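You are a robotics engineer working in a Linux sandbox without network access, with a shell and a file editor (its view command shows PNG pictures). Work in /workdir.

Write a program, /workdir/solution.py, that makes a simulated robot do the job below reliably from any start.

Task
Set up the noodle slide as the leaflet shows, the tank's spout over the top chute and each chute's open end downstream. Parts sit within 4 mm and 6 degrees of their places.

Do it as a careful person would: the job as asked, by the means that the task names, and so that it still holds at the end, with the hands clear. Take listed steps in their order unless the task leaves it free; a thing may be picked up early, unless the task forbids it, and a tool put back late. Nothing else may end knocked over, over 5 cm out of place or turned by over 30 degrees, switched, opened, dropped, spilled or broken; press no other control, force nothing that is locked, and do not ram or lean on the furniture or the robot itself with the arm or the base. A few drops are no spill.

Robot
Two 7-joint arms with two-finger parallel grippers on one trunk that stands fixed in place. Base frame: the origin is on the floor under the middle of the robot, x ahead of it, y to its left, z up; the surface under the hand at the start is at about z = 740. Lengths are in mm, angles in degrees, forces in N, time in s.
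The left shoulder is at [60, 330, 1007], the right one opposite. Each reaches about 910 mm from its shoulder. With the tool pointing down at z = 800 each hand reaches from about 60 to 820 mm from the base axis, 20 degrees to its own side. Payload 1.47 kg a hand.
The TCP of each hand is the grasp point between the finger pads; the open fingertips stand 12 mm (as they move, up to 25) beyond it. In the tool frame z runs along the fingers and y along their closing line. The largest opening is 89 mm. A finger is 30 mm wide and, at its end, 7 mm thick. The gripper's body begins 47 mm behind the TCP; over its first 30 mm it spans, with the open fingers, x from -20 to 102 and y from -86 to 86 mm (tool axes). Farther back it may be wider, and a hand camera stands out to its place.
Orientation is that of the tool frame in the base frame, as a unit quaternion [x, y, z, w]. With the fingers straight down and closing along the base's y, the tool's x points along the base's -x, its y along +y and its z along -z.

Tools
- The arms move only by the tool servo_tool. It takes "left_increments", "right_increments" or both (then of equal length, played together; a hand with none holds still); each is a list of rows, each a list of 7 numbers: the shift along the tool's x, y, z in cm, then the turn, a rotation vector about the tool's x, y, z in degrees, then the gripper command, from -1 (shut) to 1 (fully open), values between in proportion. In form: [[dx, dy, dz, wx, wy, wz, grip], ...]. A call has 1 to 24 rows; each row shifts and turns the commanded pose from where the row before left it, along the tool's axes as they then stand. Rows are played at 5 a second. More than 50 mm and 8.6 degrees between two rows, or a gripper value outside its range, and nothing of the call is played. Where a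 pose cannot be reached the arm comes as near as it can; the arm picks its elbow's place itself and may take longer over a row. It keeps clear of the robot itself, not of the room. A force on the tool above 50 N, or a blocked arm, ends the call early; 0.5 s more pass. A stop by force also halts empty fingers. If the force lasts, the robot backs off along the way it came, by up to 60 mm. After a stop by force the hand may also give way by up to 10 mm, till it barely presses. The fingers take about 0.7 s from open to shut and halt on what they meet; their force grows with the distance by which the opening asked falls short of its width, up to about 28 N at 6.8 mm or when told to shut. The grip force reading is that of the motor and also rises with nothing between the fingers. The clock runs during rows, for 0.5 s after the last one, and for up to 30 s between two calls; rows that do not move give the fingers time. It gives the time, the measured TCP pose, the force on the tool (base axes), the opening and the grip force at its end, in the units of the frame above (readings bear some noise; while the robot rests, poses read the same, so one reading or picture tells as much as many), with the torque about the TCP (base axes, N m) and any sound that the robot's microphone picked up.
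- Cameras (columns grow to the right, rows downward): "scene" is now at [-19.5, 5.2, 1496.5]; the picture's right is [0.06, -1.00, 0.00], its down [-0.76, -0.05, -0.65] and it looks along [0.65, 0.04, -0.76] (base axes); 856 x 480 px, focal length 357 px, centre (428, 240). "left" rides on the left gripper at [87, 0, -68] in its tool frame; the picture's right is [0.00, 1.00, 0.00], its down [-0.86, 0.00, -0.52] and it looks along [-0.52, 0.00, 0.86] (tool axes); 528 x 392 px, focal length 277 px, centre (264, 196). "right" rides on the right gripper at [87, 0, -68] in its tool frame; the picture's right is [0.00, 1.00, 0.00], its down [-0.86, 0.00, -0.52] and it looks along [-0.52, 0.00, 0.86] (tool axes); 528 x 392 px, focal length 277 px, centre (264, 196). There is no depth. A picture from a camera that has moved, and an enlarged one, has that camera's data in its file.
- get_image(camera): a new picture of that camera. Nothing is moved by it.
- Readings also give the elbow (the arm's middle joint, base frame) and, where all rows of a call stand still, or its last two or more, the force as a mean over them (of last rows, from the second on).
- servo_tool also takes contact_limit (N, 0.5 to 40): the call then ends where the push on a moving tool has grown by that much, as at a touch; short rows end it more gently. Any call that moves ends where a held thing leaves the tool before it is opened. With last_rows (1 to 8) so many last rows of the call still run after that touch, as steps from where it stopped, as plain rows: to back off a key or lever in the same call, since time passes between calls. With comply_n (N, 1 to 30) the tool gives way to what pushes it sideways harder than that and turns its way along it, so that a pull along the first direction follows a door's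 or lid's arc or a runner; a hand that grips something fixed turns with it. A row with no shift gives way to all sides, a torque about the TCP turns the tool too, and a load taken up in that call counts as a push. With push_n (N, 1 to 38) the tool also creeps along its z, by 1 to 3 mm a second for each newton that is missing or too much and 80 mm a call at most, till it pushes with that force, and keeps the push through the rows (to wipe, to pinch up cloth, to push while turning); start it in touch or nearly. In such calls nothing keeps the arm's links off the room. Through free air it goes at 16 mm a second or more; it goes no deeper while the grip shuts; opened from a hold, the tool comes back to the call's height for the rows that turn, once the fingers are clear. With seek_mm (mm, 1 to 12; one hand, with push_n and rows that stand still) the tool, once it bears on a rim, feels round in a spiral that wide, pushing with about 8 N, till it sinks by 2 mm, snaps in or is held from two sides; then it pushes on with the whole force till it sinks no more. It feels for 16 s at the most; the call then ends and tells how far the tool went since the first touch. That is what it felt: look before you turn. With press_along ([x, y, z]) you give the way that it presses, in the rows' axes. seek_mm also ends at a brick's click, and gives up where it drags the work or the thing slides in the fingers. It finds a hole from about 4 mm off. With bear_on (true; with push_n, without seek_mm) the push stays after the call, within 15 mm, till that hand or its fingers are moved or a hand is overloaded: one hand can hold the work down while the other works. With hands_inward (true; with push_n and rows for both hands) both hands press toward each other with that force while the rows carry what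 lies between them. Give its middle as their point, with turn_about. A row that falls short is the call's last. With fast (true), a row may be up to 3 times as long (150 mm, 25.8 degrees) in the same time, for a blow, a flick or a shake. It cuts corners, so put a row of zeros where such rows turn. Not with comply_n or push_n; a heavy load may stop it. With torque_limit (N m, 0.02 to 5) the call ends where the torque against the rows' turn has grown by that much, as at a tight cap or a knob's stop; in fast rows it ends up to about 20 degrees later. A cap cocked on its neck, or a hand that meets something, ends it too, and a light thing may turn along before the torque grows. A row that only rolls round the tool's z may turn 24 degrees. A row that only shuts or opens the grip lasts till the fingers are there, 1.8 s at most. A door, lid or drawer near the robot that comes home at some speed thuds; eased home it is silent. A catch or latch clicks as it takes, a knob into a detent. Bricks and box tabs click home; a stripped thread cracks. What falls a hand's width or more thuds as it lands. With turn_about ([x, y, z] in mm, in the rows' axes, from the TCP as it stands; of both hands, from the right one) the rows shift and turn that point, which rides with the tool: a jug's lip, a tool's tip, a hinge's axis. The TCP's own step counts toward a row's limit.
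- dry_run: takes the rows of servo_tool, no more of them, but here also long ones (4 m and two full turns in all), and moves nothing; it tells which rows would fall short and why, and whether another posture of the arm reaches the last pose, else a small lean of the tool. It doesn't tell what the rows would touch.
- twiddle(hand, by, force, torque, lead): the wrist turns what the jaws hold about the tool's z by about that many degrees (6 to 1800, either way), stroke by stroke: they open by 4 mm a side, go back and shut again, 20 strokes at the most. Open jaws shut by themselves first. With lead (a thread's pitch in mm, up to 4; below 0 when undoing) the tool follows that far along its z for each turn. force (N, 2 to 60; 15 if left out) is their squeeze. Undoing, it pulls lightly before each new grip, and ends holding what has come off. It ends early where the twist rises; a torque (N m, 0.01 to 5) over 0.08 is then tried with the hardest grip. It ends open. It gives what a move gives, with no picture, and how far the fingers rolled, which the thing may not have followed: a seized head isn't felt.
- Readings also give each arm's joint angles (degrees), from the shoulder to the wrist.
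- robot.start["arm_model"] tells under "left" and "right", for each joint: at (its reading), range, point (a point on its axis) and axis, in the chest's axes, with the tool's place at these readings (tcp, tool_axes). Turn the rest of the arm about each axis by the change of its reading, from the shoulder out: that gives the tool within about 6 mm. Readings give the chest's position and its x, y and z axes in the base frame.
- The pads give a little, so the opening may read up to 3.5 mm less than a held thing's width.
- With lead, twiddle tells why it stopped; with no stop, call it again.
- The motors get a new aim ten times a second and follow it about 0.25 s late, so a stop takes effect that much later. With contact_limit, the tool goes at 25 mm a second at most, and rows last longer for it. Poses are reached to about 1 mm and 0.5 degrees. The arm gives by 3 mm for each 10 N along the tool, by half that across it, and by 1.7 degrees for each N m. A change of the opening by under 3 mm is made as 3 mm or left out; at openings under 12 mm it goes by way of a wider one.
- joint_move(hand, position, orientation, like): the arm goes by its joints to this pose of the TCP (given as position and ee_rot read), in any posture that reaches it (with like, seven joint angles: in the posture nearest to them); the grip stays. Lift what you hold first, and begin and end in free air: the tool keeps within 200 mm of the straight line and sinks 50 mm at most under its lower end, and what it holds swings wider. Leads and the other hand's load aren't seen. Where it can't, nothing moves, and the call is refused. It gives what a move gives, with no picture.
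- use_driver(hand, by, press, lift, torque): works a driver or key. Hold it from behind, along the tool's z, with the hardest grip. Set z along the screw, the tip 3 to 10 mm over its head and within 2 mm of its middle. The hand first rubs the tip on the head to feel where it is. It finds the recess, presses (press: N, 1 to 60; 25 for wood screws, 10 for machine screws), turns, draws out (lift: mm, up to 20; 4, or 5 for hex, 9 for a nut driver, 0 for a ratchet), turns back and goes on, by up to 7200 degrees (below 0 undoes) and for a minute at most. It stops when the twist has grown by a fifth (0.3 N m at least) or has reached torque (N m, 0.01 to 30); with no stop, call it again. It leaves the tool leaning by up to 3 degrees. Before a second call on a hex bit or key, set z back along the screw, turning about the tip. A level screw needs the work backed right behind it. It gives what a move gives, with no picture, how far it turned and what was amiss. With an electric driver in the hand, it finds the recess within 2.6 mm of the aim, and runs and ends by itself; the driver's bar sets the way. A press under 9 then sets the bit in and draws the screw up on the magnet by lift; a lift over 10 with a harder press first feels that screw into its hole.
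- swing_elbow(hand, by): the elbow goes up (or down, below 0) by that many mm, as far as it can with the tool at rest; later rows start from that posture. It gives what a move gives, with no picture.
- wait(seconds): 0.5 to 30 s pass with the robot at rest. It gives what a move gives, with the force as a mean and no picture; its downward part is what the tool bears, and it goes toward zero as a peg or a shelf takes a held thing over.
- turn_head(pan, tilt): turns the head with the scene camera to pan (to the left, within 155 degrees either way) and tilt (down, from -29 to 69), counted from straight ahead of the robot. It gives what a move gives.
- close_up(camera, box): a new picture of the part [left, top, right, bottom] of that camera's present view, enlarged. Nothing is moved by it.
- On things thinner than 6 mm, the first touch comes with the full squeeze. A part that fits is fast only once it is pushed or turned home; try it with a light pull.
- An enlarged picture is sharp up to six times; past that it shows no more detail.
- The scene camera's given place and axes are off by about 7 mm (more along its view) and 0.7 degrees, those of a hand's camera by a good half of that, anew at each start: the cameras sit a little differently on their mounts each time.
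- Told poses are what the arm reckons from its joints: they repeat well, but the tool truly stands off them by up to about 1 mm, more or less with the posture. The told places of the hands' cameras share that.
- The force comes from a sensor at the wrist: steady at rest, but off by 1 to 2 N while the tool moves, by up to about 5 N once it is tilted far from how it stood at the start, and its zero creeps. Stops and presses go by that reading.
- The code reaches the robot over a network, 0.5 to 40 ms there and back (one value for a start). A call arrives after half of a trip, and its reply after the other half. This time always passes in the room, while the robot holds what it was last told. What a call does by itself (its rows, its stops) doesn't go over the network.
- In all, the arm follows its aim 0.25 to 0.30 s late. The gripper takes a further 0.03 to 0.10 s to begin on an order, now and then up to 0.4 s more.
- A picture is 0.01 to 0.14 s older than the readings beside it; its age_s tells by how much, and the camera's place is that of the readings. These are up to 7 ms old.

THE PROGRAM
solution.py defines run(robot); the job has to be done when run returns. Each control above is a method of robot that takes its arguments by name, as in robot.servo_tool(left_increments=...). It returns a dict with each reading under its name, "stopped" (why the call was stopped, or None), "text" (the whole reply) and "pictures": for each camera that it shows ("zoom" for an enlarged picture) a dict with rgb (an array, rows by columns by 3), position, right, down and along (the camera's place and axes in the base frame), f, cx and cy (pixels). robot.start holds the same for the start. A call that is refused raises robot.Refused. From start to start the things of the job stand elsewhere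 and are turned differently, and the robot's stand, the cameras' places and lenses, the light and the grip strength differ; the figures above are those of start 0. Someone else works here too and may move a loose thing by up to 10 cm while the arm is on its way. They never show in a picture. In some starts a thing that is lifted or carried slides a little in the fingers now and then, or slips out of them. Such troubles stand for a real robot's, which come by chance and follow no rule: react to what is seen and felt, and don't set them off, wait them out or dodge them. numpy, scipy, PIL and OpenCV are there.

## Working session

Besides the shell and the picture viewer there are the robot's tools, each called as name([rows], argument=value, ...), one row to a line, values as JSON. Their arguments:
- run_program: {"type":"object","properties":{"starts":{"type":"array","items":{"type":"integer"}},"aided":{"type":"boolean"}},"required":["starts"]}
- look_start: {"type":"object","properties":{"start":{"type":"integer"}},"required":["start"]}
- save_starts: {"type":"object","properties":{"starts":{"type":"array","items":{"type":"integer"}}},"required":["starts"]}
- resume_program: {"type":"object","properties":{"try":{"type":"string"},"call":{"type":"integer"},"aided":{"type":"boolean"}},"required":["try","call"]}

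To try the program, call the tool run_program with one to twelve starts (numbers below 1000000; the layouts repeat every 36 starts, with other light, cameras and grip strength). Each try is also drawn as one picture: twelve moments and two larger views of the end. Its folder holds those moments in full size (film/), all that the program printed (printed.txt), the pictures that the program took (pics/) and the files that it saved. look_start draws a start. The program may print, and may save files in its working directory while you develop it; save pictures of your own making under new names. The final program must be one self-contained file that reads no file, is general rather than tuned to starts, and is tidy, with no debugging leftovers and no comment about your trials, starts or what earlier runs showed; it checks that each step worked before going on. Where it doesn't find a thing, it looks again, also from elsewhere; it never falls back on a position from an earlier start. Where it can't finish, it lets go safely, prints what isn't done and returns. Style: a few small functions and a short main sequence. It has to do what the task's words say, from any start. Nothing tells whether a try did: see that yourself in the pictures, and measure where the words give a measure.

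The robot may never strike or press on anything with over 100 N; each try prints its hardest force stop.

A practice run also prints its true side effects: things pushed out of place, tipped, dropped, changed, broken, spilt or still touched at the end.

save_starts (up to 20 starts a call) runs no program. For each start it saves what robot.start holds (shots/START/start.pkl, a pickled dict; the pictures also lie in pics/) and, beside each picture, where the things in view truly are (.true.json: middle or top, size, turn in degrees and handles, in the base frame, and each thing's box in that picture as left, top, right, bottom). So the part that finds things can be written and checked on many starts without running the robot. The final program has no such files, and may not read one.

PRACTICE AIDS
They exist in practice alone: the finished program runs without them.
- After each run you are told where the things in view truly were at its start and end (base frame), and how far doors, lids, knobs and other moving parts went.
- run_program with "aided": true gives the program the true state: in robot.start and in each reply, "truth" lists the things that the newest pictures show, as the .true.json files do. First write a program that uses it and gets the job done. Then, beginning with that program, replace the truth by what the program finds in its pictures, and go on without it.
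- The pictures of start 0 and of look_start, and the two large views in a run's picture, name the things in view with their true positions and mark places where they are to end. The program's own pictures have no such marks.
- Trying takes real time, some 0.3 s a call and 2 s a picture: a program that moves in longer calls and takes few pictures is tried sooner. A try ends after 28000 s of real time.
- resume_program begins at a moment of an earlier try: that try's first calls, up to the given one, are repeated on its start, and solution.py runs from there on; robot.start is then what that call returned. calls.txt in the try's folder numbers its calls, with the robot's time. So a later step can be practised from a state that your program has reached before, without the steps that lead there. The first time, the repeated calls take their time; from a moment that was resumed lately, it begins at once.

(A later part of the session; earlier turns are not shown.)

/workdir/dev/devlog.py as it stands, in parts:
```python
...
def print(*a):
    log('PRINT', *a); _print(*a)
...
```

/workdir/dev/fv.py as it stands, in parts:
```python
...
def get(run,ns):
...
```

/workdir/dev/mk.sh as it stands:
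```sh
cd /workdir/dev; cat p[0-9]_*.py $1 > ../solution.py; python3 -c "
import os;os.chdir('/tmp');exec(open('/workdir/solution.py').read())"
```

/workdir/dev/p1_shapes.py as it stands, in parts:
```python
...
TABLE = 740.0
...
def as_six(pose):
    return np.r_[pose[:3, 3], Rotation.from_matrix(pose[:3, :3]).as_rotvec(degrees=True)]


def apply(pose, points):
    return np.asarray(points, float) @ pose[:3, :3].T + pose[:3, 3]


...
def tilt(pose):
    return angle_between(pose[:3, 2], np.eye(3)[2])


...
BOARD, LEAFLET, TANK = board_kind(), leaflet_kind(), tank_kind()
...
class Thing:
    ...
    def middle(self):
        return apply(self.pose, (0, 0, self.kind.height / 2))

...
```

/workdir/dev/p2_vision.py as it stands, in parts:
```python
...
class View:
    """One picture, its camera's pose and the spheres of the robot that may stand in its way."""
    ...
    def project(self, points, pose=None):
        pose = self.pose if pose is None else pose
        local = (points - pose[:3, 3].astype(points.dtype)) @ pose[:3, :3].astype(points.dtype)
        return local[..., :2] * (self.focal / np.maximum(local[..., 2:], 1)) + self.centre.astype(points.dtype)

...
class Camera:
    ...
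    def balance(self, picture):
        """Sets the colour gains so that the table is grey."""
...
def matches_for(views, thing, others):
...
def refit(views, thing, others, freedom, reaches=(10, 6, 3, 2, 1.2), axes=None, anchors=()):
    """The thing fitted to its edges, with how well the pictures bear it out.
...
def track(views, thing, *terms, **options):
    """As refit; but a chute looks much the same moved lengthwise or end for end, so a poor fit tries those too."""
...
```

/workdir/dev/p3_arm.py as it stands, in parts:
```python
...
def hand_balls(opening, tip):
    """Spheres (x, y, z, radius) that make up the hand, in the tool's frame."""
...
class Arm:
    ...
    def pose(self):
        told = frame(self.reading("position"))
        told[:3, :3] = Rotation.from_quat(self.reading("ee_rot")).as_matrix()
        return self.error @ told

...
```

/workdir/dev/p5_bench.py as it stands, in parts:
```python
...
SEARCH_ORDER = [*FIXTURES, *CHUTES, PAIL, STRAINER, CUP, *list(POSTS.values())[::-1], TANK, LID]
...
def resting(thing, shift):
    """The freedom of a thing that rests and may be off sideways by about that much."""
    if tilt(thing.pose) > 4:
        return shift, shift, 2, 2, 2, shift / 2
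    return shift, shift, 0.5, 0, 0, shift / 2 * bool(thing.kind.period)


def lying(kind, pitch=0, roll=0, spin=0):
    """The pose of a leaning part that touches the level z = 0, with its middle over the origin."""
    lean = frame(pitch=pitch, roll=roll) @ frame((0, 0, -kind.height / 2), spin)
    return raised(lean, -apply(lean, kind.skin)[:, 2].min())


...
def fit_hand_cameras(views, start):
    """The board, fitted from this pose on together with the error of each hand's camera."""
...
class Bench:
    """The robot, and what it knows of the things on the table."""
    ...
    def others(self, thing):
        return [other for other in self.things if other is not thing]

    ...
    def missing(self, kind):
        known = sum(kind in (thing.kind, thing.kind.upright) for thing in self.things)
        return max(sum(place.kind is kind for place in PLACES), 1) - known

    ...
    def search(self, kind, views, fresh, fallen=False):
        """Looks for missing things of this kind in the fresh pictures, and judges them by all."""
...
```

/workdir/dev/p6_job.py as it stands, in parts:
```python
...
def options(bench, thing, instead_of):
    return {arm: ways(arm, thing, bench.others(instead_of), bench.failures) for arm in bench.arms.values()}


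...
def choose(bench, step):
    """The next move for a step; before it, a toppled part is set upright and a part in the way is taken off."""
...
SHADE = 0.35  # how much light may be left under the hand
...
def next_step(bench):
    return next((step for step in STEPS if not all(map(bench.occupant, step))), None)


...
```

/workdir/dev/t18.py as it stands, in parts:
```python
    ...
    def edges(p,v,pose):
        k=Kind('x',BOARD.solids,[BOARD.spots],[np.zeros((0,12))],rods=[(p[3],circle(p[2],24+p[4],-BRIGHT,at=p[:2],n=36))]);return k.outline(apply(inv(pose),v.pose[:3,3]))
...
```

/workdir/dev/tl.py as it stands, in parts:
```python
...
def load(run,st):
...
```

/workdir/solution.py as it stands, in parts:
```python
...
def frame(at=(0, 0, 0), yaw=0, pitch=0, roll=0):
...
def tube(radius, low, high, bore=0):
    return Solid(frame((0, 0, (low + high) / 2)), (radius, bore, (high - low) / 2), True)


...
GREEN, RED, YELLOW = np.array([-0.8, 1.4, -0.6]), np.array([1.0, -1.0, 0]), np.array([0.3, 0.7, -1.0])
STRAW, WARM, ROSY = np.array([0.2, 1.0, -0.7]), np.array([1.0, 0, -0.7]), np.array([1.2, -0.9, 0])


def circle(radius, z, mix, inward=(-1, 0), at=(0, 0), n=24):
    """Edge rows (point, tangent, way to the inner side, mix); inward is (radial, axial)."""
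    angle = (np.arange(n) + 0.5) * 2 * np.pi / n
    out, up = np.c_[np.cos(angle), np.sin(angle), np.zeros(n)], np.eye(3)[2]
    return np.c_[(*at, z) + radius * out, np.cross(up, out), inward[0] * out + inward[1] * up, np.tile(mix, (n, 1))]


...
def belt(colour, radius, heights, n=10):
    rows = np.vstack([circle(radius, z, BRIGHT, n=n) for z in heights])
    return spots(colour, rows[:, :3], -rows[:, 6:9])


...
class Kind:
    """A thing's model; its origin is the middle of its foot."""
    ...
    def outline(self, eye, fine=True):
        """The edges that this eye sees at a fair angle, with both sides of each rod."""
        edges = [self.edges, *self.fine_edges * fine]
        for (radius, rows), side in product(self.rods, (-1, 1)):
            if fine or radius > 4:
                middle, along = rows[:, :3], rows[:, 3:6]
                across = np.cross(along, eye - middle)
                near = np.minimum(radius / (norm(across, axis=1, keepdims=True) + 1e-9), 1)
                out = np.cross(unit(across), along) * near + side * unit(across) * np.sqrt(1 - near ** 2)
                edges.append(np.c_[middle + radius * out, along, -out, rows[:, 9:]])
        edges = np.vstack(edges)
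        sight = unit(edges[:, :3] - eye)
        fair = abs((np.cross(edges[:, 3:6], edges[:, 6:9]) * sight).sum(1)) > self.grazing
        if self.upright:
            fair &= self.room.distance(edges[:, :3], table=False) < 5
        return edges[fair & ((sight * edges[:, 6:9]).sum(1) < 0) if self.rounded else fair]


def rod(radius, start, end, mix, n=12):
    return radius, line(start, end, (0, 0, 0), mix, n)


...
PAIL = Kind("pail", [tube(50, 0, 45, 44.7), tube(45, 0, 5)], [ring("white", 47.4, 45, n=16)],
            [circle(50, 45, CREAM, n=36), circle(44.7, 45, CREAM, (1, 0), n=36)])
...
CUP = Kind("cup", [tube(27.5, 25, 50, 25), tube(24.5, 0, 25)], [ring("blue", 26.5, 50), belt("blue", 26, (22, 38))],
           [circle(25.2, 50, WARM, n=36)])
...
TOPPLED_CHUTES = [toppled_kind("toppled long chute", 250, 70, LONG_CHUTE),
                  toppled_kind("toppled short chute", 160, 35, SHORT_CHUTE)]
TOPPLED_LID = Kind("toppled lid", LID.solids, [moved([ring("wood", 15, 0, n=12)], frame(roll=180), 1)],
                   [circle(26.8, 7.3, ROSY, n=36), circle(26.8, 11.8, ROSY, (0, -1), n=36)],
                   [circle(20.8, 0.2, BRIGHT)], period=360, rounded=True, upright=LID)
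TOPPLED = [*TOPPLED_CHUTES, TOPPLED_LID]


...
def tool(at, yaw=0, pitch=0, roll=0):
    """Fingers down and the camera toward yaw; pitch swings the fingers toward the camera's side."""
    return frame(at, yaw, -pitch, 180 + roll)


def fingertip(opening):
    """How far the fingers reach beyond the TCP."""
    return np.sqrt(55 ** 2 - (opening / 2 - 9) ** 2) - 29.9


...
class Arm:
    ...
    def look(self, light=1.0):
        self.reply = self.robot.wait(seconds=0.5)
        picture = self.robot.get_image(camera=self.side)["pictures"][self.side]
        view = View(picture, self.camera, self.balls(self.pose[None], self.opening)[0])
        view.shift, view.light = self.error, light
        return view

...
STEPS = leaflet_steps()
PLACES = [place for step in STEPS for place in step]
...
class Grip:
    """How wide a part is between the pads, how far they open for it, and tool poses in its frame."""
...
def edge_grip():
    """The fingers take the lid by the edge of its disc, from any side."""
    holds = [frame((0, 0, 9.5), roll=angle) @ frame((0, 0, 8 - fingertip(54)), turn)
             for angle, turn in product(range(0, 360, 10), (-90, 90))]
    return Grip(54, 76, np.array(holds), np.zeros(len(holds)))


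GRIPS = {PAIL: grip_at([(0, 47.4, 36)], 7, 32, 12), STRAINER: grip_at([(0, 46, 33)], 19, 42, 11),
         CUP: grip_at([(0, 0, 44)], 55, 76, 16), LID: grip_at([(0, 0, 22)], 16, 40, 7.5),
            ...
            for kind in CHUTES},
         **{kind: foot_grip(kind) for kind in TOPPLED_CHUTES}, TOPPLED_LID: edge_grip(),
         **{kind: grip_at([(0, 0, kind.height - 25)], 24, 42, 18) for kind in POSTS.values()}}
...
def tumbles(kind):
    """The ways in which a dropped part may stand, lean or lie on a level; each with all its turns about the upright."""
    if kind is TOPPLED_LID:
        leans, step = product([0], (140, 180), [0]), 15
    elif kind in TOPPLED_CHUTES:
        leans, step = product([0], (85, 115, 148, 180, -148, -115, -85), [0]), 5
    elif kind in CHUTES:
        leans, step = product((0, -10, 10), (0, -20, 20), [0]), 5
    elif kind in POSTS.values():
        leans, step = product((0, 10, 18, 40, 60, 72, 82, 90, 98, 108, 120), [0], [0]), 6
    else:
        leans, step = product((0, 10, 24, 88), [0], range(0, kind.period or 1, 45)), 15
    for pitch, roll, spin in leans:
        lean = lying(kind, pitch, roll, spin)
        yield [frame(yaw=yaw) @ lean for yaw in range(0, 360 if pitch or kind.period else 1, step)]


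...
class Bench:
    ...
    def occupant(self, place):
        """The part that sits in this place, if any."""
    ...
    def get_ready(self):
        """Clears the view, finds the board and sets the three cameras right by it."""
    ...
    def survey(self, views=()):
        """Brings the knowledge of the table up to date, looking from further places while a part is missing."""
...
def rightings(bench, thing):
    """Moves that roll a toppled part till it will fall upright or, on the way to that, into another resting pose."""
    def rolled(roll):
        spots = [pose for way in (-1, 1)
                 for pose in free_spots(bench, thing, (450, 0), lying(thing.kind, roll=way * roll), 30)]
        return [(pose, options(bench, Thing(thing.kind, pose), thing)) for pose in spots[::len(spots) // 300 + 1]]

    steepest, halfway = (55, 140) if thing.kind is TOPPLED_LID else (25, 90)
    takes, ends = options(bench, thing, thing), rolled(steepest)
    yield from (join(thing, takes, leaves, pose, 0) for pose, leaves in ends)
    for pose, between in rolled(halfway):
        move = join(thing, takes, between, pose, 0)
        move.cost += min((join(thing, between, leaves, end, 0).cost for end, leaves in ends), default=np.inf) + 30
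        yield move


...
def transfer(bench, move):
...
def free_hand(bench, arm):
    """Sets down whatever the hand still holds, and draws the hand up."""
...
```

View /workdir/pics/m.png

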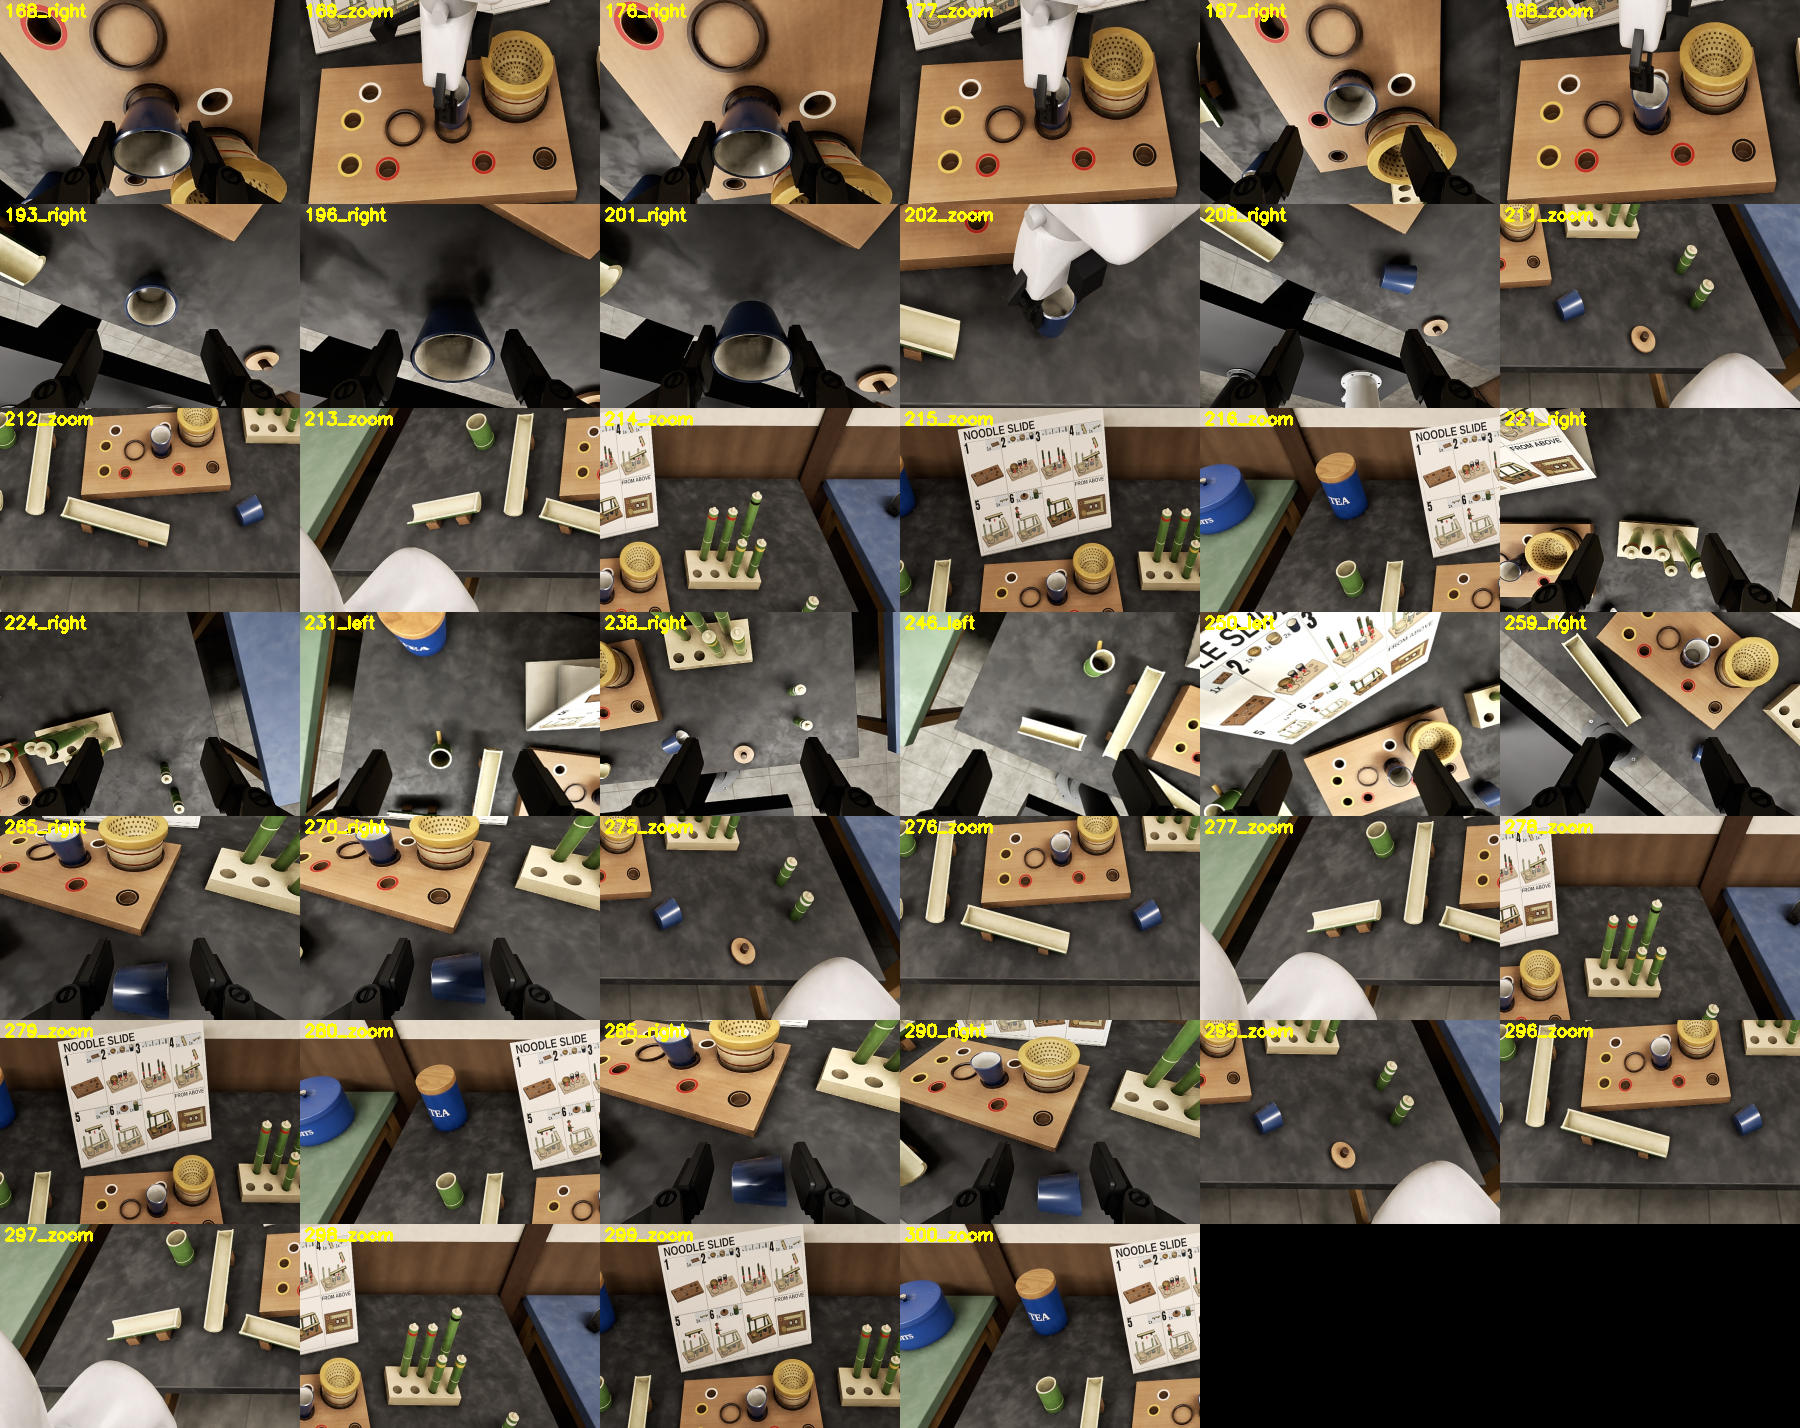

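```bash
cd /workdir/dev && cat ed.py && cat r3.py && cat ../runs/036_start209/pics/275_zoom.json && python3 - <<'E'
from ed import *
import glob
def anysub(a,b):
    hits=[f for f in sorted(glob.glob('/workdir/dev/p[1-6]_*.py')) if a in open(f).read()]
    assert len(hits)==1,(a,hits)
    s=open(hits[0]).read(); assert s.count(a)==1; open(hits[0],'w').write(s.replace(a,b))
anysub("((sight * edges[:, 6:9]).sum(1) < 0) if","((sight * edges[:, 6:9]).sum(1) < 1e-3) if")
anysub("STRAW, WARM, ROSY = np.array([0.2, 1.0, -0.7]), np.array([1.0, 0, -0.7]), np.array([1.2, -0.9, 0])\n",
"STRAW, WARM, ROSY = np.array([0.2, 1.0, -0.7]), np.array([1.0, 0, -0.7]), np.array([1.2, -0.9, 0])\nBLUE = np.array([-1.0, 0, 1.0])\n")
anysub("TOPPLED = [*TOPPLED_CHUTES, TOPPLED_LID]\n",
'''TOPPLED_CUP = Kind("toppled cup", [tube(22 + 0.11 * z, z, z + 10, 20 * bool(z)) for z in range(0, 50, 10)],
                   [belt("blue", 22 + 0.11 * z, [z], 12) for z in (8, 25, 42)],
                   [circle(27.5, 50, BLUE, (0, -1)), circle(22, 0, BLUE, (0, 1)), circle(22, 0, BLUE), CUP.edges],
                   rods=[rod(22 + 0.11 * z, (0, 0, z - 5), (0, 0, z + 5), BLUE, 2) for z in range(5, 50, 10)],
                   rounded=True, upright=CUP)
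TOPPLED = [*TOPPLED_CHUTES, TOPPLED_LID, TOPPLED_CUP]
''')
anysub('''GRIPS = {PAIL:''','''def slant_grip():
    """The fingers take a cup across its middle, aslant, so that they can both lay it down and stand it up."""
    holds = [tool((0, 0, 30), pitch=pitch) @ frame((0, 0, 10 - fingertip(52))) for pitch in (45, 60, -45, 130, -130)]
    return Grip(52, 78, np.array(holds), np.zeros(len(holds)))


GRIPS = {PAIL:''')
anysub("TOPPLED_LID: edge_grip(),","TOPPLED_LID: edge_grip(), TOPPLED_CUP: slant_grip(),")
anysub('''    elif kind in TOPPLED_CHUTES:
        leans''','''    elif kind in (CUP, TOPPLED_CUP):
        leans, step = product((0, 10, 24) if kind is CUP else (60, 84, 180), [0], [0]), 15
    elif kind in TOPPLED_CHUTES:
        leans''')
anysub("steepest, halfway = (55, 140) if thing.kind is TOPPLED_LID else (25, 90)","steepest, halfway = {TOPPLED_LID: (55, 140), TOPPLED_CUP: (0, 84)}.get(thing.kind, (25, 90))")
E
sh mk.sh; diff clean_v34.py ../solution.py; cp ../solution.py cand.py; cp clean_v34.py ../solution.py
```

```text
def sub(f,a,b):
    s=open(f).read();assert s.count(a)==1,(f,s.count(a),a);open(f,'w').write(s.replace(a,b))
def between(f,a,b,new):
    s=open(f).read();i=s.index(a);j=s.index(b,i) if b else len(s);open(f,'w').write(s[:i]+new+s[j:])
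P1,P2,P3,P4,P5,P6='p1_shapes.py','p2_vision.py','p3_arm.py','p4_plan.py','p5_bench.py','p6_job.py'
from fv import *
for run in sys.argv[1:]:
    S=pickle.load(open(f'/workdir/runs/{run}/states.pkl','rb'))
    V,arms,sc,S=load3(run,30,S[0][0])
    V=[v for v in V if v.camera.name=='scene'][:6]
    B=Bench.__new__(Bench);B.things=[t for t in things_at(S,S[0][0]) if t.kind is BOARD]
    t0=time.time()
    for k in SEARCH_ORDER[1:]:B.search(k,V,V)
    print(run,'%.0f'%(time.time()-t0),'missing',[k.name for k in SEARCH_ORDER if B.missing(k)])
    print('   ','; '.join('%s %.2f/%.2f %s'%(t.kind.name,t.certainty,t.support,np.round(t.colours,1)) for t in B.things[1:]),flush=True)
    print('   ',[(t.kind.name,t.pose[:3,3].round()) for t in B.things if t.kind in(RACK,POSTS['yellow'])])
{"position": [-19.9, 0.1, 1495.7], "right": [0.0006, -1.0, 0.0], "down": [-0.7673, -0.0004, -0.6413], "along": [0.6413, 0.0004, -0.7673], "f": 999.4, "cx": -20.1, "cy": 63.8, "age_s": 0.069}165a166
> BLUE = np.array([-1.0, 0, 1.0])
250c251
<         return edges[fair & ((sight * edges[:, 6:9]).sum(1) < 0) if self.rounded else fair]
---
>         return edges[fair & ((sight * edges[:, 6:9]).sum(1) < 1e-3) if self.rounded else fair]
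374c375,380
< TOPPLED = [*TOPPLED_CHUTES, TOPPLED_LID]
---
> TOPPLED_CUP = Kind("toppled cup", [tube(22 + 0.11 * z, z, z + 10, 20 * bool(z)) for z in range(0, 50, 10)],
>                    [belt("blue", 22 + 0.11 * z, [z], 12) for z in (8, 25, 42)],
>                    [circle(27.5, 50, BLUE, (0, -1)), circle(22, 0, BLUE, (0, 1)), circle(22, 0, BLUE), CUP.edges],
>                    rods=[rod(22 + 0.11 * z, (0, 0, z - 5), (0, 0, z + 5), BLUE, 2) for z in range(5, 50, 10)],
>                    rounded=True, upright=CUP)
> TOPPLED = [*TOPPLED_CHUTES, TOPPLED_LID, TOPPLED_CUP]
992a999,1004
> def slant_grip():
>     """The fingers take a cup across its middle, aslant, so that they can both lay it down and stand it up."""
>     holds = [tool((0, 0, 30), pitch=pitch) @ frame((0, 0, 10 - fingertip(52))) for pitch in (45, 60, -45, 130, -130)]
>     return Grip(52, 78, np.array(holds), np.zeros(len(holds)))
> 
> 
998c1010
<          **{kind: foot_grip(kind) for kind in TOPPLED_CHUTES}, TOPPLED_LID: edge_grip(),
---
>          **{kind: foot_grip(kind) for kind in TOPPLED_CHUTES}, TOPPLED_LID: edge_grip(), TOPPLED_CUP: slant_grip(),
1096a1109,1110
>     elif kind in (CUP, TOPPLED_CUP):
>         leans, step = product((0, 10, 24) if kind is CUP else (60, 84, 180), [0], [0]), 15
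1387c1401
<     steepest, halfway = (55, 140) if thing.kind is TOPPLED_LID else (25, 90)
---
>     steepest, halfway = {TOPPLED_LID: (55, 140), TOPPLED_CUP: (0, 84)}.get(thing.kind, (25, 90))
```

```bash
cd /workdir && python3 - <<'E'
import cv2,numpy as np
ims=[]
for n,(x,y) in [('211_zoom',(200,238)),('212_zoom',(712,240)),('208_right',(352,140)),('238_right',(132,250)),('285_right',(280,305)),('290_right',(280,335))]:
    im=cv2.imread(f'runs/036_start209/pics/{n}.png'); h,w=im.shape[:2]; print(n,w,h)
    if 'zoom' in n: x,y=(int(70/300*w),int(102/204*h)) if n[2]=='1' else (int(249/300*w),int(103/204*h))
    im=cv2.copyMakeBorder(im,80,80,80,80,0); ims.append(cv2.resize(im[y+10:y+150,x+10:x+150],(420,420),interpolation=cv2.INTER_CUBIC))
cv2.imwrite('pics/m.png',np.vstack([np.hstack(ims[:3]),np.hstack(ims[3:])]))
E
```

```text
211_zoom 856 480
212_zoom 856 480
208_right 528 392
238_right 528 392
285_right 528 392
290_right 528 392
```

View /workdir/pics/m.png

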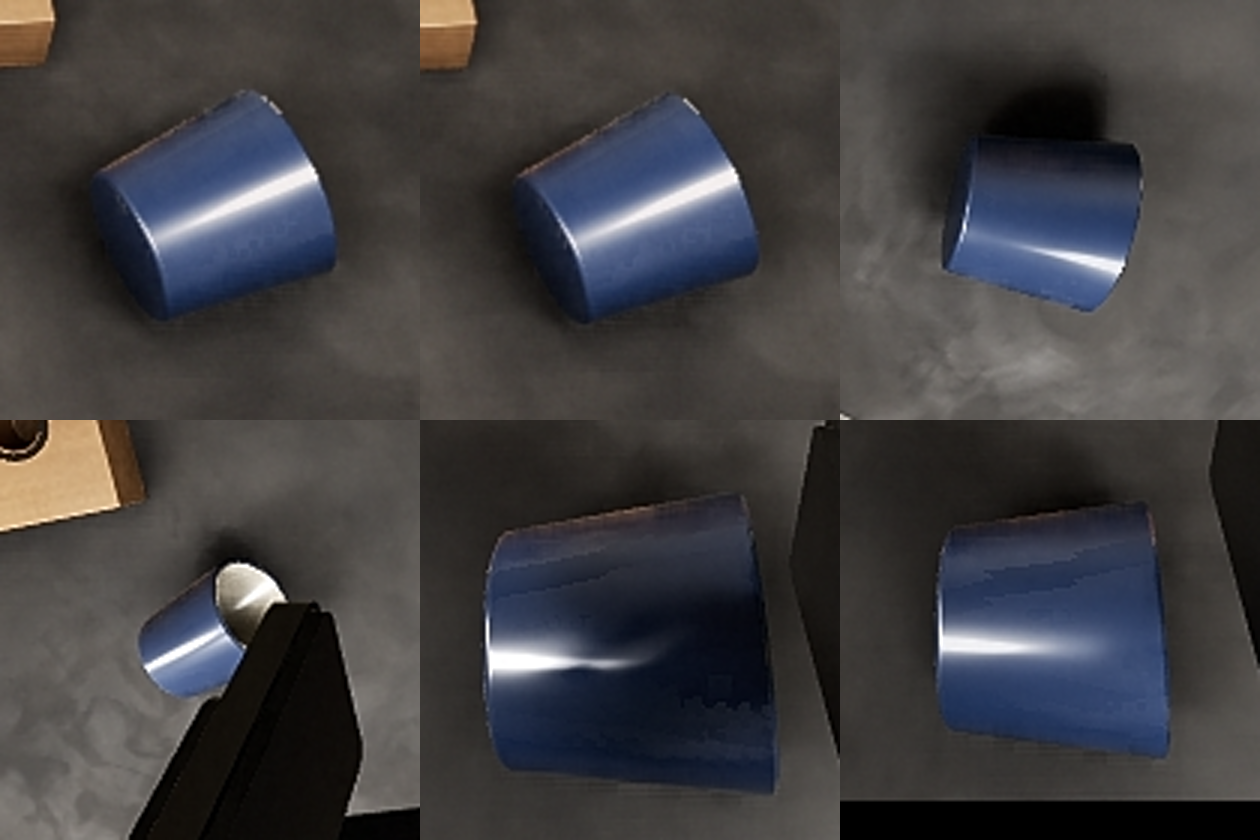

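```bash
cd /workdir/dev && cat > c1.py <<'E'
import json,glob,time,sys,pickle
from PIL import Image
from cand import *
RUN='/workdir/runs/036_start209/pics/'
def pic(n):
    p=json.load(open(RUN+n+'.json')); p['rgb']=np.array(Image.open(RUN+n+'.png').convert('RGB')); return p
cams={'scene':Camera("scene",(0.7,0.7,0.5,0,0,0.1)),'left':Camera('left',(1.5,1.5,1,.2,.2,.2)),'right':Camera('right',(1.5,1.5,1,.2,.2,.2))}
for k in cams: cams[k].balance(pic('000_'+k))
INTOOL=frame((87,0,-68)); INTOOL[:3,:3]=Rotation.from_matrix(np.c_[[0,1,0],[-.857,0,-.515],[-.515,0,.857]]).as_matrix()
def view(n,opening=89,light=1):
    k=n.split('_')[1].replace('zoom','scene'); v=View(pic(n),cams[k]); v.light=light
    if k!='scene':
        h=hand_balls(opening,fingertip(opening)); v.balls=np.c_[apply(v.told@inv(INTOOL),h[:,:3]),h[:,3]]
    return v
hv=[view(n) for n in('014_left','018_left','022_left','033_right','037_right','041_right')]
board,err=fit_hand_cameras(hv,frame((577,54,740),94))
for k in err: cams[k].error=err[k]
ov=view('008_scene'); seen=refit([view('009_zoom')],Thing(BOARD,board.pose),[],(20,20,10,1,1,5),(20,10,6,3,2,1.2))
cams['scene'].error=inv(ov.told)@board.pose@inv(seen.pose)@ov.told
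print('board',board.pose[:3,3].round(1),round(board.support,2),round(seen.support,2))
B=Bench.__new__(Bench);B.things=[board];B.failures=[];B.ground=[]
V=[view(f'{n}_zoom') for n in range(211,217)]
for k in SEARCH_ORDER[1:]:B.search(k,V,V)
print('missing',[k.name for k in SEARCH_ORDER if B.missing(k)])
base=list(B.things)
def show(t): return '%s mid %s axis %s tilt %.0f cert %.2f sup %.2f n %d col %s'%(t.kind.name,t.middle.round(1),t.pose[:3,2].round(2),tilt(t.pose),t.certainty,t.support,t.in_sight,np.round(t.colours,2))
H=[view('208_right',76)]+[view(n) for n in('221_right','224_right','231_left','238_right','246_left','250_left','259_right')]
for name,vs in(('tiles',V),('all',V+H)):
    B.things=list(base);t0=time.time();B.search(CUP,vs,vs,fallen=True)
    print(name,'%.0fs'%(time.time()-t0),[show(t) for t in B.things[len(base):]])
cup=B.things[-1]
for n in('265_right','270_right','285_right','290_right'):
    print(n,show(track([view(n,76,SHADE)],cup,B.others(cup),resting(cup,6))))
import cv2
ims=[]
for v in(V[0],H[0],H[4],view('265_right',76)):
    im=cv2.resize(v.rgb[...,::-1].clip(0,255).astype(np.uint8),None,fx=4,fy=4,interpolation=cv2.INTER_CUBIC)
    for m in matches_for([v],cup,[]):
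        for u in v.project(apply(cup.pose,m.edges[:,:3])): cv2.circle(im,tuple(int(x) for x in (u+.5)*4),2,(0,255,255),-1)
    c=((v.project(cup.middle)+.5)*4).astype(int); im=cv2.copyMakeBorder(im,250,250,250,250,0); ims.append(im[c[1]+25:c[1]+475,c[0]+25:c[0]+475])
cv2.imwrite('/workdir/pics/m.png',np.hstack(ims))
start=pickle.load(open(sorted(glob.glob('/workdir/shots/*/start.pkl'))[0],'rb'))
class R: pass
R.start=start
B.arms={s:Arm(R,s) for s in('left','right')}; B.ground=[t.pose[:2,3] for t in B.things]
pickle.dump([(t.kind.name,t.pose) for t in B.things],open('c1.pkl','wb'))
def plan():
    t0=time.time()
    try:
        m=choose(B,next_step(B)); print('  move %s %s cost %.0f take tilt %.0f hold %s goal %s tilt %.0f  %.0fs'%(m.thing.kind.name,m.arm.side,m.cost,180-tilt(m.take),as_six(inv(m.thing.pose)@m.take)[:3].round(),m.goal[:3,3].round(),tilt(m.goal),time.time()-t0),flush=True); return m
    except Trouble as e: print('  FAIL',e)
plan()
p0=cup.pose.copy()
for at,pitch,yaw in[((422,-176),84,y) for y in range(0,360,45)]+[((422,-176),180,0),((330,-50),84,10),((470,-330),84,200)]:
    cup.pose=frame((*at,TABLE),yaw)@lying(TOPPLED_CUP,pitch); print(at,pitch,yaw,end=''); m=plan()
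    if m and tilt(m.goal)>20: cup.pose=m.goal; plan()
E
timeout 500 python3 c1.py
```

```text
board [577.3  54.6 740. ] 0.98 1.0
missing ['pail', 'cup', 'tank']
tiles 4s ['toppled cup mid [ 419.4 -181.3  758.3] axis [ 0.39 -0.92  0.09] tilt 85 cert 0.94 sup 0.94 n 90 col [0.92]']
all 9s ['toppled cup mid [ 414.4 -179.5  766.6] axis [ 0.38 -0.91  0.12] tilt 83 cert 0.67 sup 0.67 n 235 col [0.75]']
265_right toppled cup mid [ 415.2 -179.4  765.4] axis [ 0.39 -0.91  0.15] tilt 82 cert 0.87 sup 0.87 n 31 col [1.]
270_right toppled cup mid [ 423.  -175.4  765.3] axis [ 0.42 -0.89  0.15] tilt 82 cert 0.88 sup 0.88 n 48 col [1.]
285_right toppled cup mid [ 423.5 -175.3  766.8] axis [ 0.43 -0.89  0.15] tilt 81 cert 0.85 sup 0.85 n 47 col [1.]
290_right toppled cup mid [ 415.  -179.5  767.9] axis [ 0.39 -0.91  0.11] tilt 83 cert 0.41 sup 0.41 n 39 col [0.73]
  move toppled cup right cost 11 take tilt 23 hold [-10.   3.  36.] goal [ 550. -200.  740.] tilt 0  4s
(422, -176) 84 0  move toppled cup right cost 5 take tilt 24 hold [-11.   0.  36.] goal [ 550. -200.  740.] tilt 0  4s
(422, -176) 84 45  move toppled cup right cost 5 take tilt 24 hold [-11.   0.  36.] goal [ 550. -200.  740.] tilt 0  4s
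(422, -176) 84 90  move toppled cup right cost 10 take tilt 24 hold [-11.   0.  36.] goal [ 550. -200.  740.] tilt 0  4s
(422, -176) 84 135  move toppled cup right cost 14 take tilt 24 hold [-11.   0.  36.] goal [ 550. -200.  740.] tilt 0  4s
(422, -176) 84 180  move toppled cup left cost 33 take tilt 24 hold [-11.   0.  36.] goal [590. 520. 740.] tilt 0  4s
(422, -176) 84 225  move toppled cup left cost 26 take tilt 24 hold [-11.  -0.  36.] goal [590. 520. 740.] tilt 0  4s
(422, -176) 84 270  move toppled cup right cost 14 take tilt 24 hold [-11.   0.  36.] goal [ 550. -200.  740.] tilt 0  4s
(422, -176) 84 315  move toppled cup right cost 10 take tilt 24 hold [-11.   0.  36.] goal [ 550. -200.  740.] tilt 0  4s
(422, -176) 180 0  FAIL no pail is to be found
(330, -50) 84 10  move toppled cup right cost 7 take tilt 24 hold [-11.  -0.  36.] goal [ 550. -200.  740.] tilt 0  5s
(470, -330) 84 200  move toppled cup right cost 43 take tilt 39 hold [-9. -0. 39.] goal [ 390. -240.  740.] tilt 0  4s
```

View /workdir/pics/m.png

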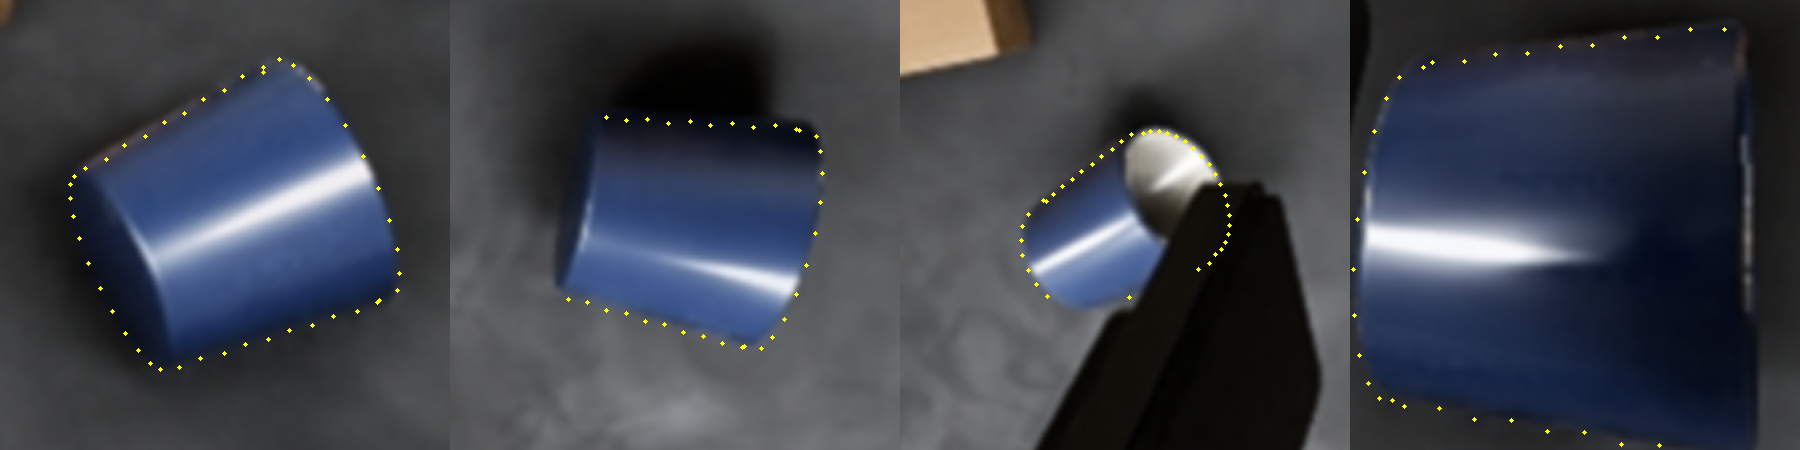

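```bash
cd /workdir/dev && python3 - <<'E'
import glob
def anysub(a,b):
    hits=[f for f in sorted(glob.glob('/workdir/dev/p[1-6]_*.py')) if a in open(f).read()]
    assert len(hits)==1,(a,hits)
    s=open(hits[0]).read(); open(hits[0],'w').write(s.replace(a,b))
anysub("22 + 0.11 * z","21 + 0.125 * z")
anysub("circle(27.5, 50, BLUE, (0, -1)), circle(22, 0, BLUE, (0, 1)), circle(22, 0, BLUE)","circle(27.2, 50, BLUE, (0, -1)), circle(21, 0, BLUE, (0, 1)), circle(21, 0, BLUE)")
anysub("tool((0, 0, 30), pitch=pitch) @ frame((0, 0, 10 - fingertip(52)))","tool((0, 0, 26), pitch=pitch) @ frame((0, 0, 10 - fingertip(50)))")
anysub("Grip(52, 78,","Grip(50, 78,")
E
sh mk.sh; cp ../solution.py cand.py; awk 'length>120' cand.py
sed -i 's/for y in range(0,360,45)\]/for y in (180,)]/' c1.py; timeout 300 python3 c1.py
cat >> ../solution.py <<'E'


def run(robot):
    import time
    bench = Bench(robot)
    bench.get_ready()
    bench.things += [Thing(p.kind, bench.board.pose @ p.pose) for p in PLACES[:2]]
    bench.survey()
    for _ in range(4):
        if next_step(bench) is STEPS[3]:
            break
        print([(t.kind.name, t.middle.round().tolist(), round(tilt(t.pose)), round(t.certainty, 2)) for t in bench.things if "cup" in t.kind.name])
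        move = None
        try:
            move = choose(bench, next_step(bench))
            print("move", move.thing.kind.name, move.arm.side, round(move.cost), move.goal[:3, 3].round())
            transfer(bench, move)
        except Trouble as trouble:
            print(trouble)
            if move:
                bench.failures.append(move.take)
                free_hand(bench, move.arm)
            bench.survey([move.arm.look()] if move else [])
    print([bool(bench.occupant(p)) for p in PLACES[:4]])
E
```

```text
board [577.3  54.6 740. ] 0.98 1.0
missing ['pail', 'cup', 'tank']
tiles 4s ['toppled cup mid [ 416.5 -180.1  763. ] axis [ 0.4  -0.91  0.09] tilt 85 cert 0.94 sup 0.94 n 90 col [0.99]']
all 12s ['toppled cup mid [ 414.9 -179.4  765.6] axis [ 0.38 -0.92  0.12] tilt 83 cert 0.68 sup 0.68 n 204 col [0.84]']
265_right toppled cup mid [ 414.8 -179.2  766.7] axis [ 0.4  -0.91  0.13] tilt 83 cert 0.81 sup 0.81 n 31 col [0.88]
270_right toppled cup mid [ 422.5 -175.2  766.5] axis [ 0.43 -0.89  0.13] tilt 83 cert 0.93 sup 0.93 n 45 col [0.93]
285_right toppled cup mid [ 422.9 -174.9  767.6] axis [ 0.43 -0.89  0.12] tilt 83 cert 0.89 sup 0.89 n 45 col [0.93]
290_right toppled cup mid [ 415.6 -179.4  765.7] axis [ 0.4  -0.91  0.1 ] tilt 84 cert 0.36 sup 0.36 n 39 col [0.9]
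  move toppled cup right cost 24 take tilt 24 hold [-11.  -0.  32.] goal [ 550. -200.  740.] tilt 0  4s
(422, -176) 84 180  move toppled cup left cost 40 take tilt 24 hold [-11.   0.  32.] goal [590. 480. 740.] tilt 0  4s
(422, -176) 180 0  FAIL no pail is to be found
(330, -50) 84 10  move toppled cup right cost 16 take tilt 24 hold [-11.  -0.  32.] goal [ 550. -200.  740.] tilt 0  4s
(470, -330) 84 200  move toppled cup right cost 95 take tilt 39 hold [-9.  0. 35.] goal [ 510. -425.  762.] tilt 84  4s
  move toppled cup right cost 22 take tilt 24 hold [  0. -11.  32.] goal [ 550. -200.  740.] tilt 0  4s
```

resume_program(try="036_start209", call=184)

```text
start 209: the program crashed; ended at 277 s after 0 calls; force stops 0; side effects: none; picture: runs/037_start209/film.png
truly, at the start (base frame, mm): noodle slide board middle [577.0, 54.0, 754.0], turned 94.0 degrees; short bamboo post middle [520.0, -492.0, 784.0], turned 73.0 degrees; short bamboo post middle [434.0, -499.0, 784.0], turned 26.0 degrees; medium bamboo post middle [638.0, -327.0, 812.0], turned -90.0 degrees; medium bamboo post middle [637.0, -377.0, 812.0], turned -90.0 degrees; long bamboo post middle [690.0, -252.0, 834.0], turned -90.0 degrees; long bamboo post middle [690.0, -302.0, 834.0], turned -90.0 degrees; longest bamboo post middle [689.0, -352.0, 855.0], turned -90.0 degrees; long bamboo chute middle [383.0, 139.0, 766.0], turned -102.0 degrees; short bamboo chute middle [412.0, 500.0, 765.0], turned 99.0 degrees; long bamboo chute middle [535.0, 349.0, 766.0], turned -174.0 degrees; catch pail middle [529.0, -248.0, 762.0], turned -87.0 degrees; woven strainer middle [494.0, -385.0, 760.0], turned -92.0 degrees; dipping cup middle [384.0, -106.0, 765.0], turned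 179.0 degrees; dipping cup middle [365.0, -257.0, 765.0], turned -103.0 degrees; bamboo water tank middle [634.0, 487.0, 775.0], turned 19.0 degrees
truly, at the end (base frame, mm): noodle slide board middle [577.0, 54.0, 754.0], turned 94.0 degrees; short bamboo post middle [520.0, -492.0, 784.0], turned 73.0 degrees; short bamboo post middle [434.0, -499.0, 784.0], turned 26.0 degrees; medium bamboo post middle [638.0, -327.0, 812.0], turned -90.0 degrees; medium bamboo post middle [637.0, -377.0, 812.0], turned -90.0 degrees; long bamboo post middle [690.0, -252.0, 834.0], turned -90.0 degrees; long bamboo post middle [690.0, -302.0, 834.0], turned -90.0 degrees; longest bamboo post middle [689.0, -352.0, 855.0], turned -90.0 degrees; long bamboo chute middle [383.0, 139.0, 766.0], turned -102.0 degrees; short bamboo chute middle [412.0, 500.0, 765.0], turned 99.0 degrees; long bamboo chute middle [535.0, 349.0, 766.0], turned -174.0 degrees; catch pail middle [633.0, -60.0, 786.0], turned -67.0 degrees; woven strainer middle [634.0, -61.0, 803.0], turned -57.0 degrees; dipping cup middle [415.0, -179.0, 765.0], turned -161.0 degrees; dipping cup middle [576.0, 37.0, 789.0], turned -35.0 degrees; bamboo water tank middle [634.0, 487.0, 775.0], turned 19.0 degrees
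Traceback (most recent call last):
  File "solution.py", line 1702, in run
    bench = Bench(robot)
  File "solution.py", line 1149, in __init__
    self.arms = {side: Arm(robot, side) for side in ("left", "right")}
                       ~~~^^^^^^^^^^^^^
  File "solution.py", line 733, in __init__
    self.camera.balance(robot.start["pictures"][side])
                        ~~~~~~~~~~~~~~~~~~~~~~~^^^^^^
KeyError: 'left'
```

```bash
cd /workdir && cp dev/clean_v34.py solution.py && ls runs | tail -2
```

```text
036_start215
037_start209
```

```bash
cd /workdir/dev && cat > c2.py <<'E'
import glob,time,pickle
from cand import *
import cand
kinds={k.name:k for k in [*SEARCH_ORDER,*TOPPLED]}
B=Bench.__new__(Bench);B.things=[Thing(kinds[n],p) for n,p in pickle.load(open('c1.pkl','rb'))];B.failures=[]
class R: start=pickle.load(open(sorted(glob.glob('/workdir/shots/*/start.pkl'))[0],'rb'))
B.arms={s:Arm(R,s) for s in('left','right')}; B.ground=[t.pose[:2,3] for t in B.things]
cup=B.things[-1]
def grip(ps):
    holds=[tool((0,0,z),pitch=p)@frame((0,0,d-fingertip(50))) for z,p,d in ps]
    GRIPS[TOPPLED_CUP]=Grip(50,78,np.array(holds),np.zeros(len(holds)))
grip([(26,p,10) for p in(45,60,-45,130,-130,140,-140,150)]+[(22,p,8) for p in(130,-130,140)])
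for pitch in(180,84):
  for yaw in (0,90,180,270)[:1 if pitch==180 else 4]:
    cup.pose=frame((422,-176,TABLE),yaw)@lying(TOPPLED_CUP,pitch)
    print(pitch,yaw,options(B,cup,cup)[B.arms['right']][1].round())
E
python3 c2.py
```

```text
180 0 [inf inf inf inf 25. 13. 20.  9. inf 16.  4.]
84 0 [12.  7. inf 26. inf 31. inf 32. 25. inf 31.]
84 90 [19. 12. 33. 25. inf 27. inf 28. 23. inf 26.]
84 180 [41. inf 22. inf inf inf inf inf inf inf inf]
84 270 [22. 15. 22. 35. inf 39. inf 64. 34. inf 38.]
```

```bash
cd /workdir/dev && sed -i 's/(45, 60, -45, 130, -130)/(45, 60, -45, 140, -140)/' p*.py && sh mk.sh && cp ../solution.py cand.py && grep -c "140, -140" cand.py && sed -i "s/^for name,vs in(('tiles',V),('all',V+H)):/for name,vs in(('tiles',V),):/" c1.py && timeout 200 python3 c1.py | tail -9
cat >> ../solution.py <<'E'


def run(robot):
    robot.start = {**robot.wait(seconds=0.5), "pictures": {c: robot.get_image(camera=c)["pictures"][c] for c in ("left", "right", "scene")}}
    bench = Bench(robot)
    bench.get_ready()
    bench.things += [Thing(p.kind, bench.board.pose @ p.pose) for p in PLACES[:2]]
    bench.survey()
    for _ in range(3):
        if next_step(bench) is STEPS[3]:
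            break
        print([(t.kind.name, t.middle.round().tolist(), round(tilt(t.pose)), round(t.certainty, 2)) for t in bench.things if "cup" in t.kind.name])
        move = None
        try:
            move = choose(bench, next_step(bench))
            print("move", move.thing.kind.name, move.arm.side, round(move.cost), move.goal[:3, 3].round())
            transfer(bench, move)
        except Trouble as trouble:
            print(trouble)
            if move:
                bench.failures.append(move.take)
                free_hand(bench, move.arm)
            bench.survey([move.arm.look()] if move else [])
    print([bool(bench.occupant(p)) for p in PLACES[:4]])
E
```

```text
1
285_right toppled cup mid [ 422.8 -174.6  766.4] axis [ 0.43 -0.9   0.1 ] tilt 84 cert 0.87 sup 0.87 n 45 col [0.93]
290_right toppled cup mid [ 416.1 -179.3  762.8] axis [ 0.4  -0.91  0.09] tilt 85 cert 0.36 sup 0.36 n 42 col [0.86]
  move toppled cup right cost 29 take tilt 25 hold [-11.   0.  32.] goal [ 550. -200.  740.] tilt 0  4s
(422, -176) 84 180  move toppled cup left cost 40 take tilt 24 hold [-11.   0.  32.] goal [590. 480. 740.] tilt 0  4s
(422, -176) 180 0  move toppled cup right cost 89 take tilt 40 hold [-8.  0. 16.] goal [ 390. -225.  762.] tilt 84  4s
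  move toppled cup right cost 19 take tilt 24 hold [  0. -11.  32.] goal [ 550. -200.  740.] tilt 0  4s
(330, -50) 84 10  move toppled cup right cost 16 take tilt 24 hold [-11.  -0.  32.] goal [ 550. -200.  740.] tilt 0  4s
(470, -330) 84 200  move toppled cup right cost 95 take tilt 39 hold [-9.  0. 35.] goal [ 510. -425.  762.] tilt 84  4s
  move toppled cup right cost 22 take tilt 24 hold [  0. -11.  32.] goal [ 550. -200.  740.] tilt 0  4s
```

resume_program(try="036_start209", call=184)

```text
start 209: the program ran to its end; ended at 549 s after 157 calls; force stops 0; side effects: none; picture: runs/038_start209/film.png
truly, at the start (base frame, mm): noodle slide board middle [577.0, 54.0, 754.0], turned 94.0 degrees; short bamboo post middle [520.0, -492.0, 784.0], turned 73.0 degrees; short bamboo post middle [434.0, -499.0, 784.0], turned 26.0 degrees; medium bamboo post middle [638.0, -327.0, 812.0], turned -90.0 degrees; medium bamboo post middle [637.0, -377.0, 812.0], turned -90.0 degrees; long bamboo post middle [690.0, -252.0, 834.0], turned -90.0 degrees; long bamboo post middle [690.0, -302.0, 834.0], turned -90.0 degrees; longest bamboo post middle [689.0, -352.0, 855.0], turned -90.0 degrees; long bamboo chute middle [383.0, 139.0, 766.0], turned -102.0 degrees; short bamboo chute middle [412.0, 500.0, 765.0], turned 99.0 degrees; long bamboo chute middle [535.0, 349.0, 766.0], turned -174.0 degrees; catch pail middle [529.0, -248.0, 762.0], turned -87.0 degrees; woven strainer middle [494.0, -385.0, 760.0], turned -92.0 degrees; dipping cup middle [384.0, -106.0, 765.0], turned 179.0 degrees; dipping cup middle [365.0, -257.0, 765.0], turned -103.0 degrees; bamboo water tank middle [634.0, 487.0, 775.0], turned 19.0 degrees
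truly, at the end (base frame, mm): noodle slide board middle [577.0, 54.0, 754.0], turned 94.0 degrees; medium bamboo post middle [638.0, -327.0, 812.0], turned -90.0 degrees; long bamboo post middle [690.0, -252.0, 834.0], turned -90.0 degrees; long bamboo post middle [690.0, -302.0, 834.0], turned -90.0 degrees; long bamboo chute middle [383.0, 139.0, 766.0], turned -102.0 degrees; short bamboo chute middle [412.0, 500.0, 765.0], turned 99.0 degrees; long bamboo chute middle [535.0, 349.0, 766.0], turned -174.0 degrees; catch pail middle [633.0, -60.0, 786.0], turned -67.0 degrees; woven strainer middle [634.0, -61.0, 803.0], turned -57.0 degrees; dipping cup middle [571.0, 111.0, 789.0], turned -63.0 degrees; dipping cup middle [576.0, 37.0, 789.0], turned -35.0 degrees; bamboo water tank middle [634.0, 487.0, 775.0], turned 19.0 degrees; tank lid middle [353.0, -346.0, 754.0], turned 110.0 degrees; leaflet middle [868.0, 96.0, 873.0], turned -75.0 degrees; bamboo post stand middle [664.0, -302.0, 754.0], turned -90.0 degrees
[('cup', [576.0, 38.0, 789.0], 0, np.float64(0.85)), ('toppled cup', [415.0, -180.0, 766.0], 83, np.float64(0.72))]
move toppled cup right 28 [ 550. -200.  740.]
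[('cup', [576.0, 38.0, 789.0], 0, np.float64(0.85)), ('cup', [549.0, -201.0, 765.0], 0, np.float64(0.91))]
move cup right 5 [571. 110. 764.]
[True, True, True, True]
```

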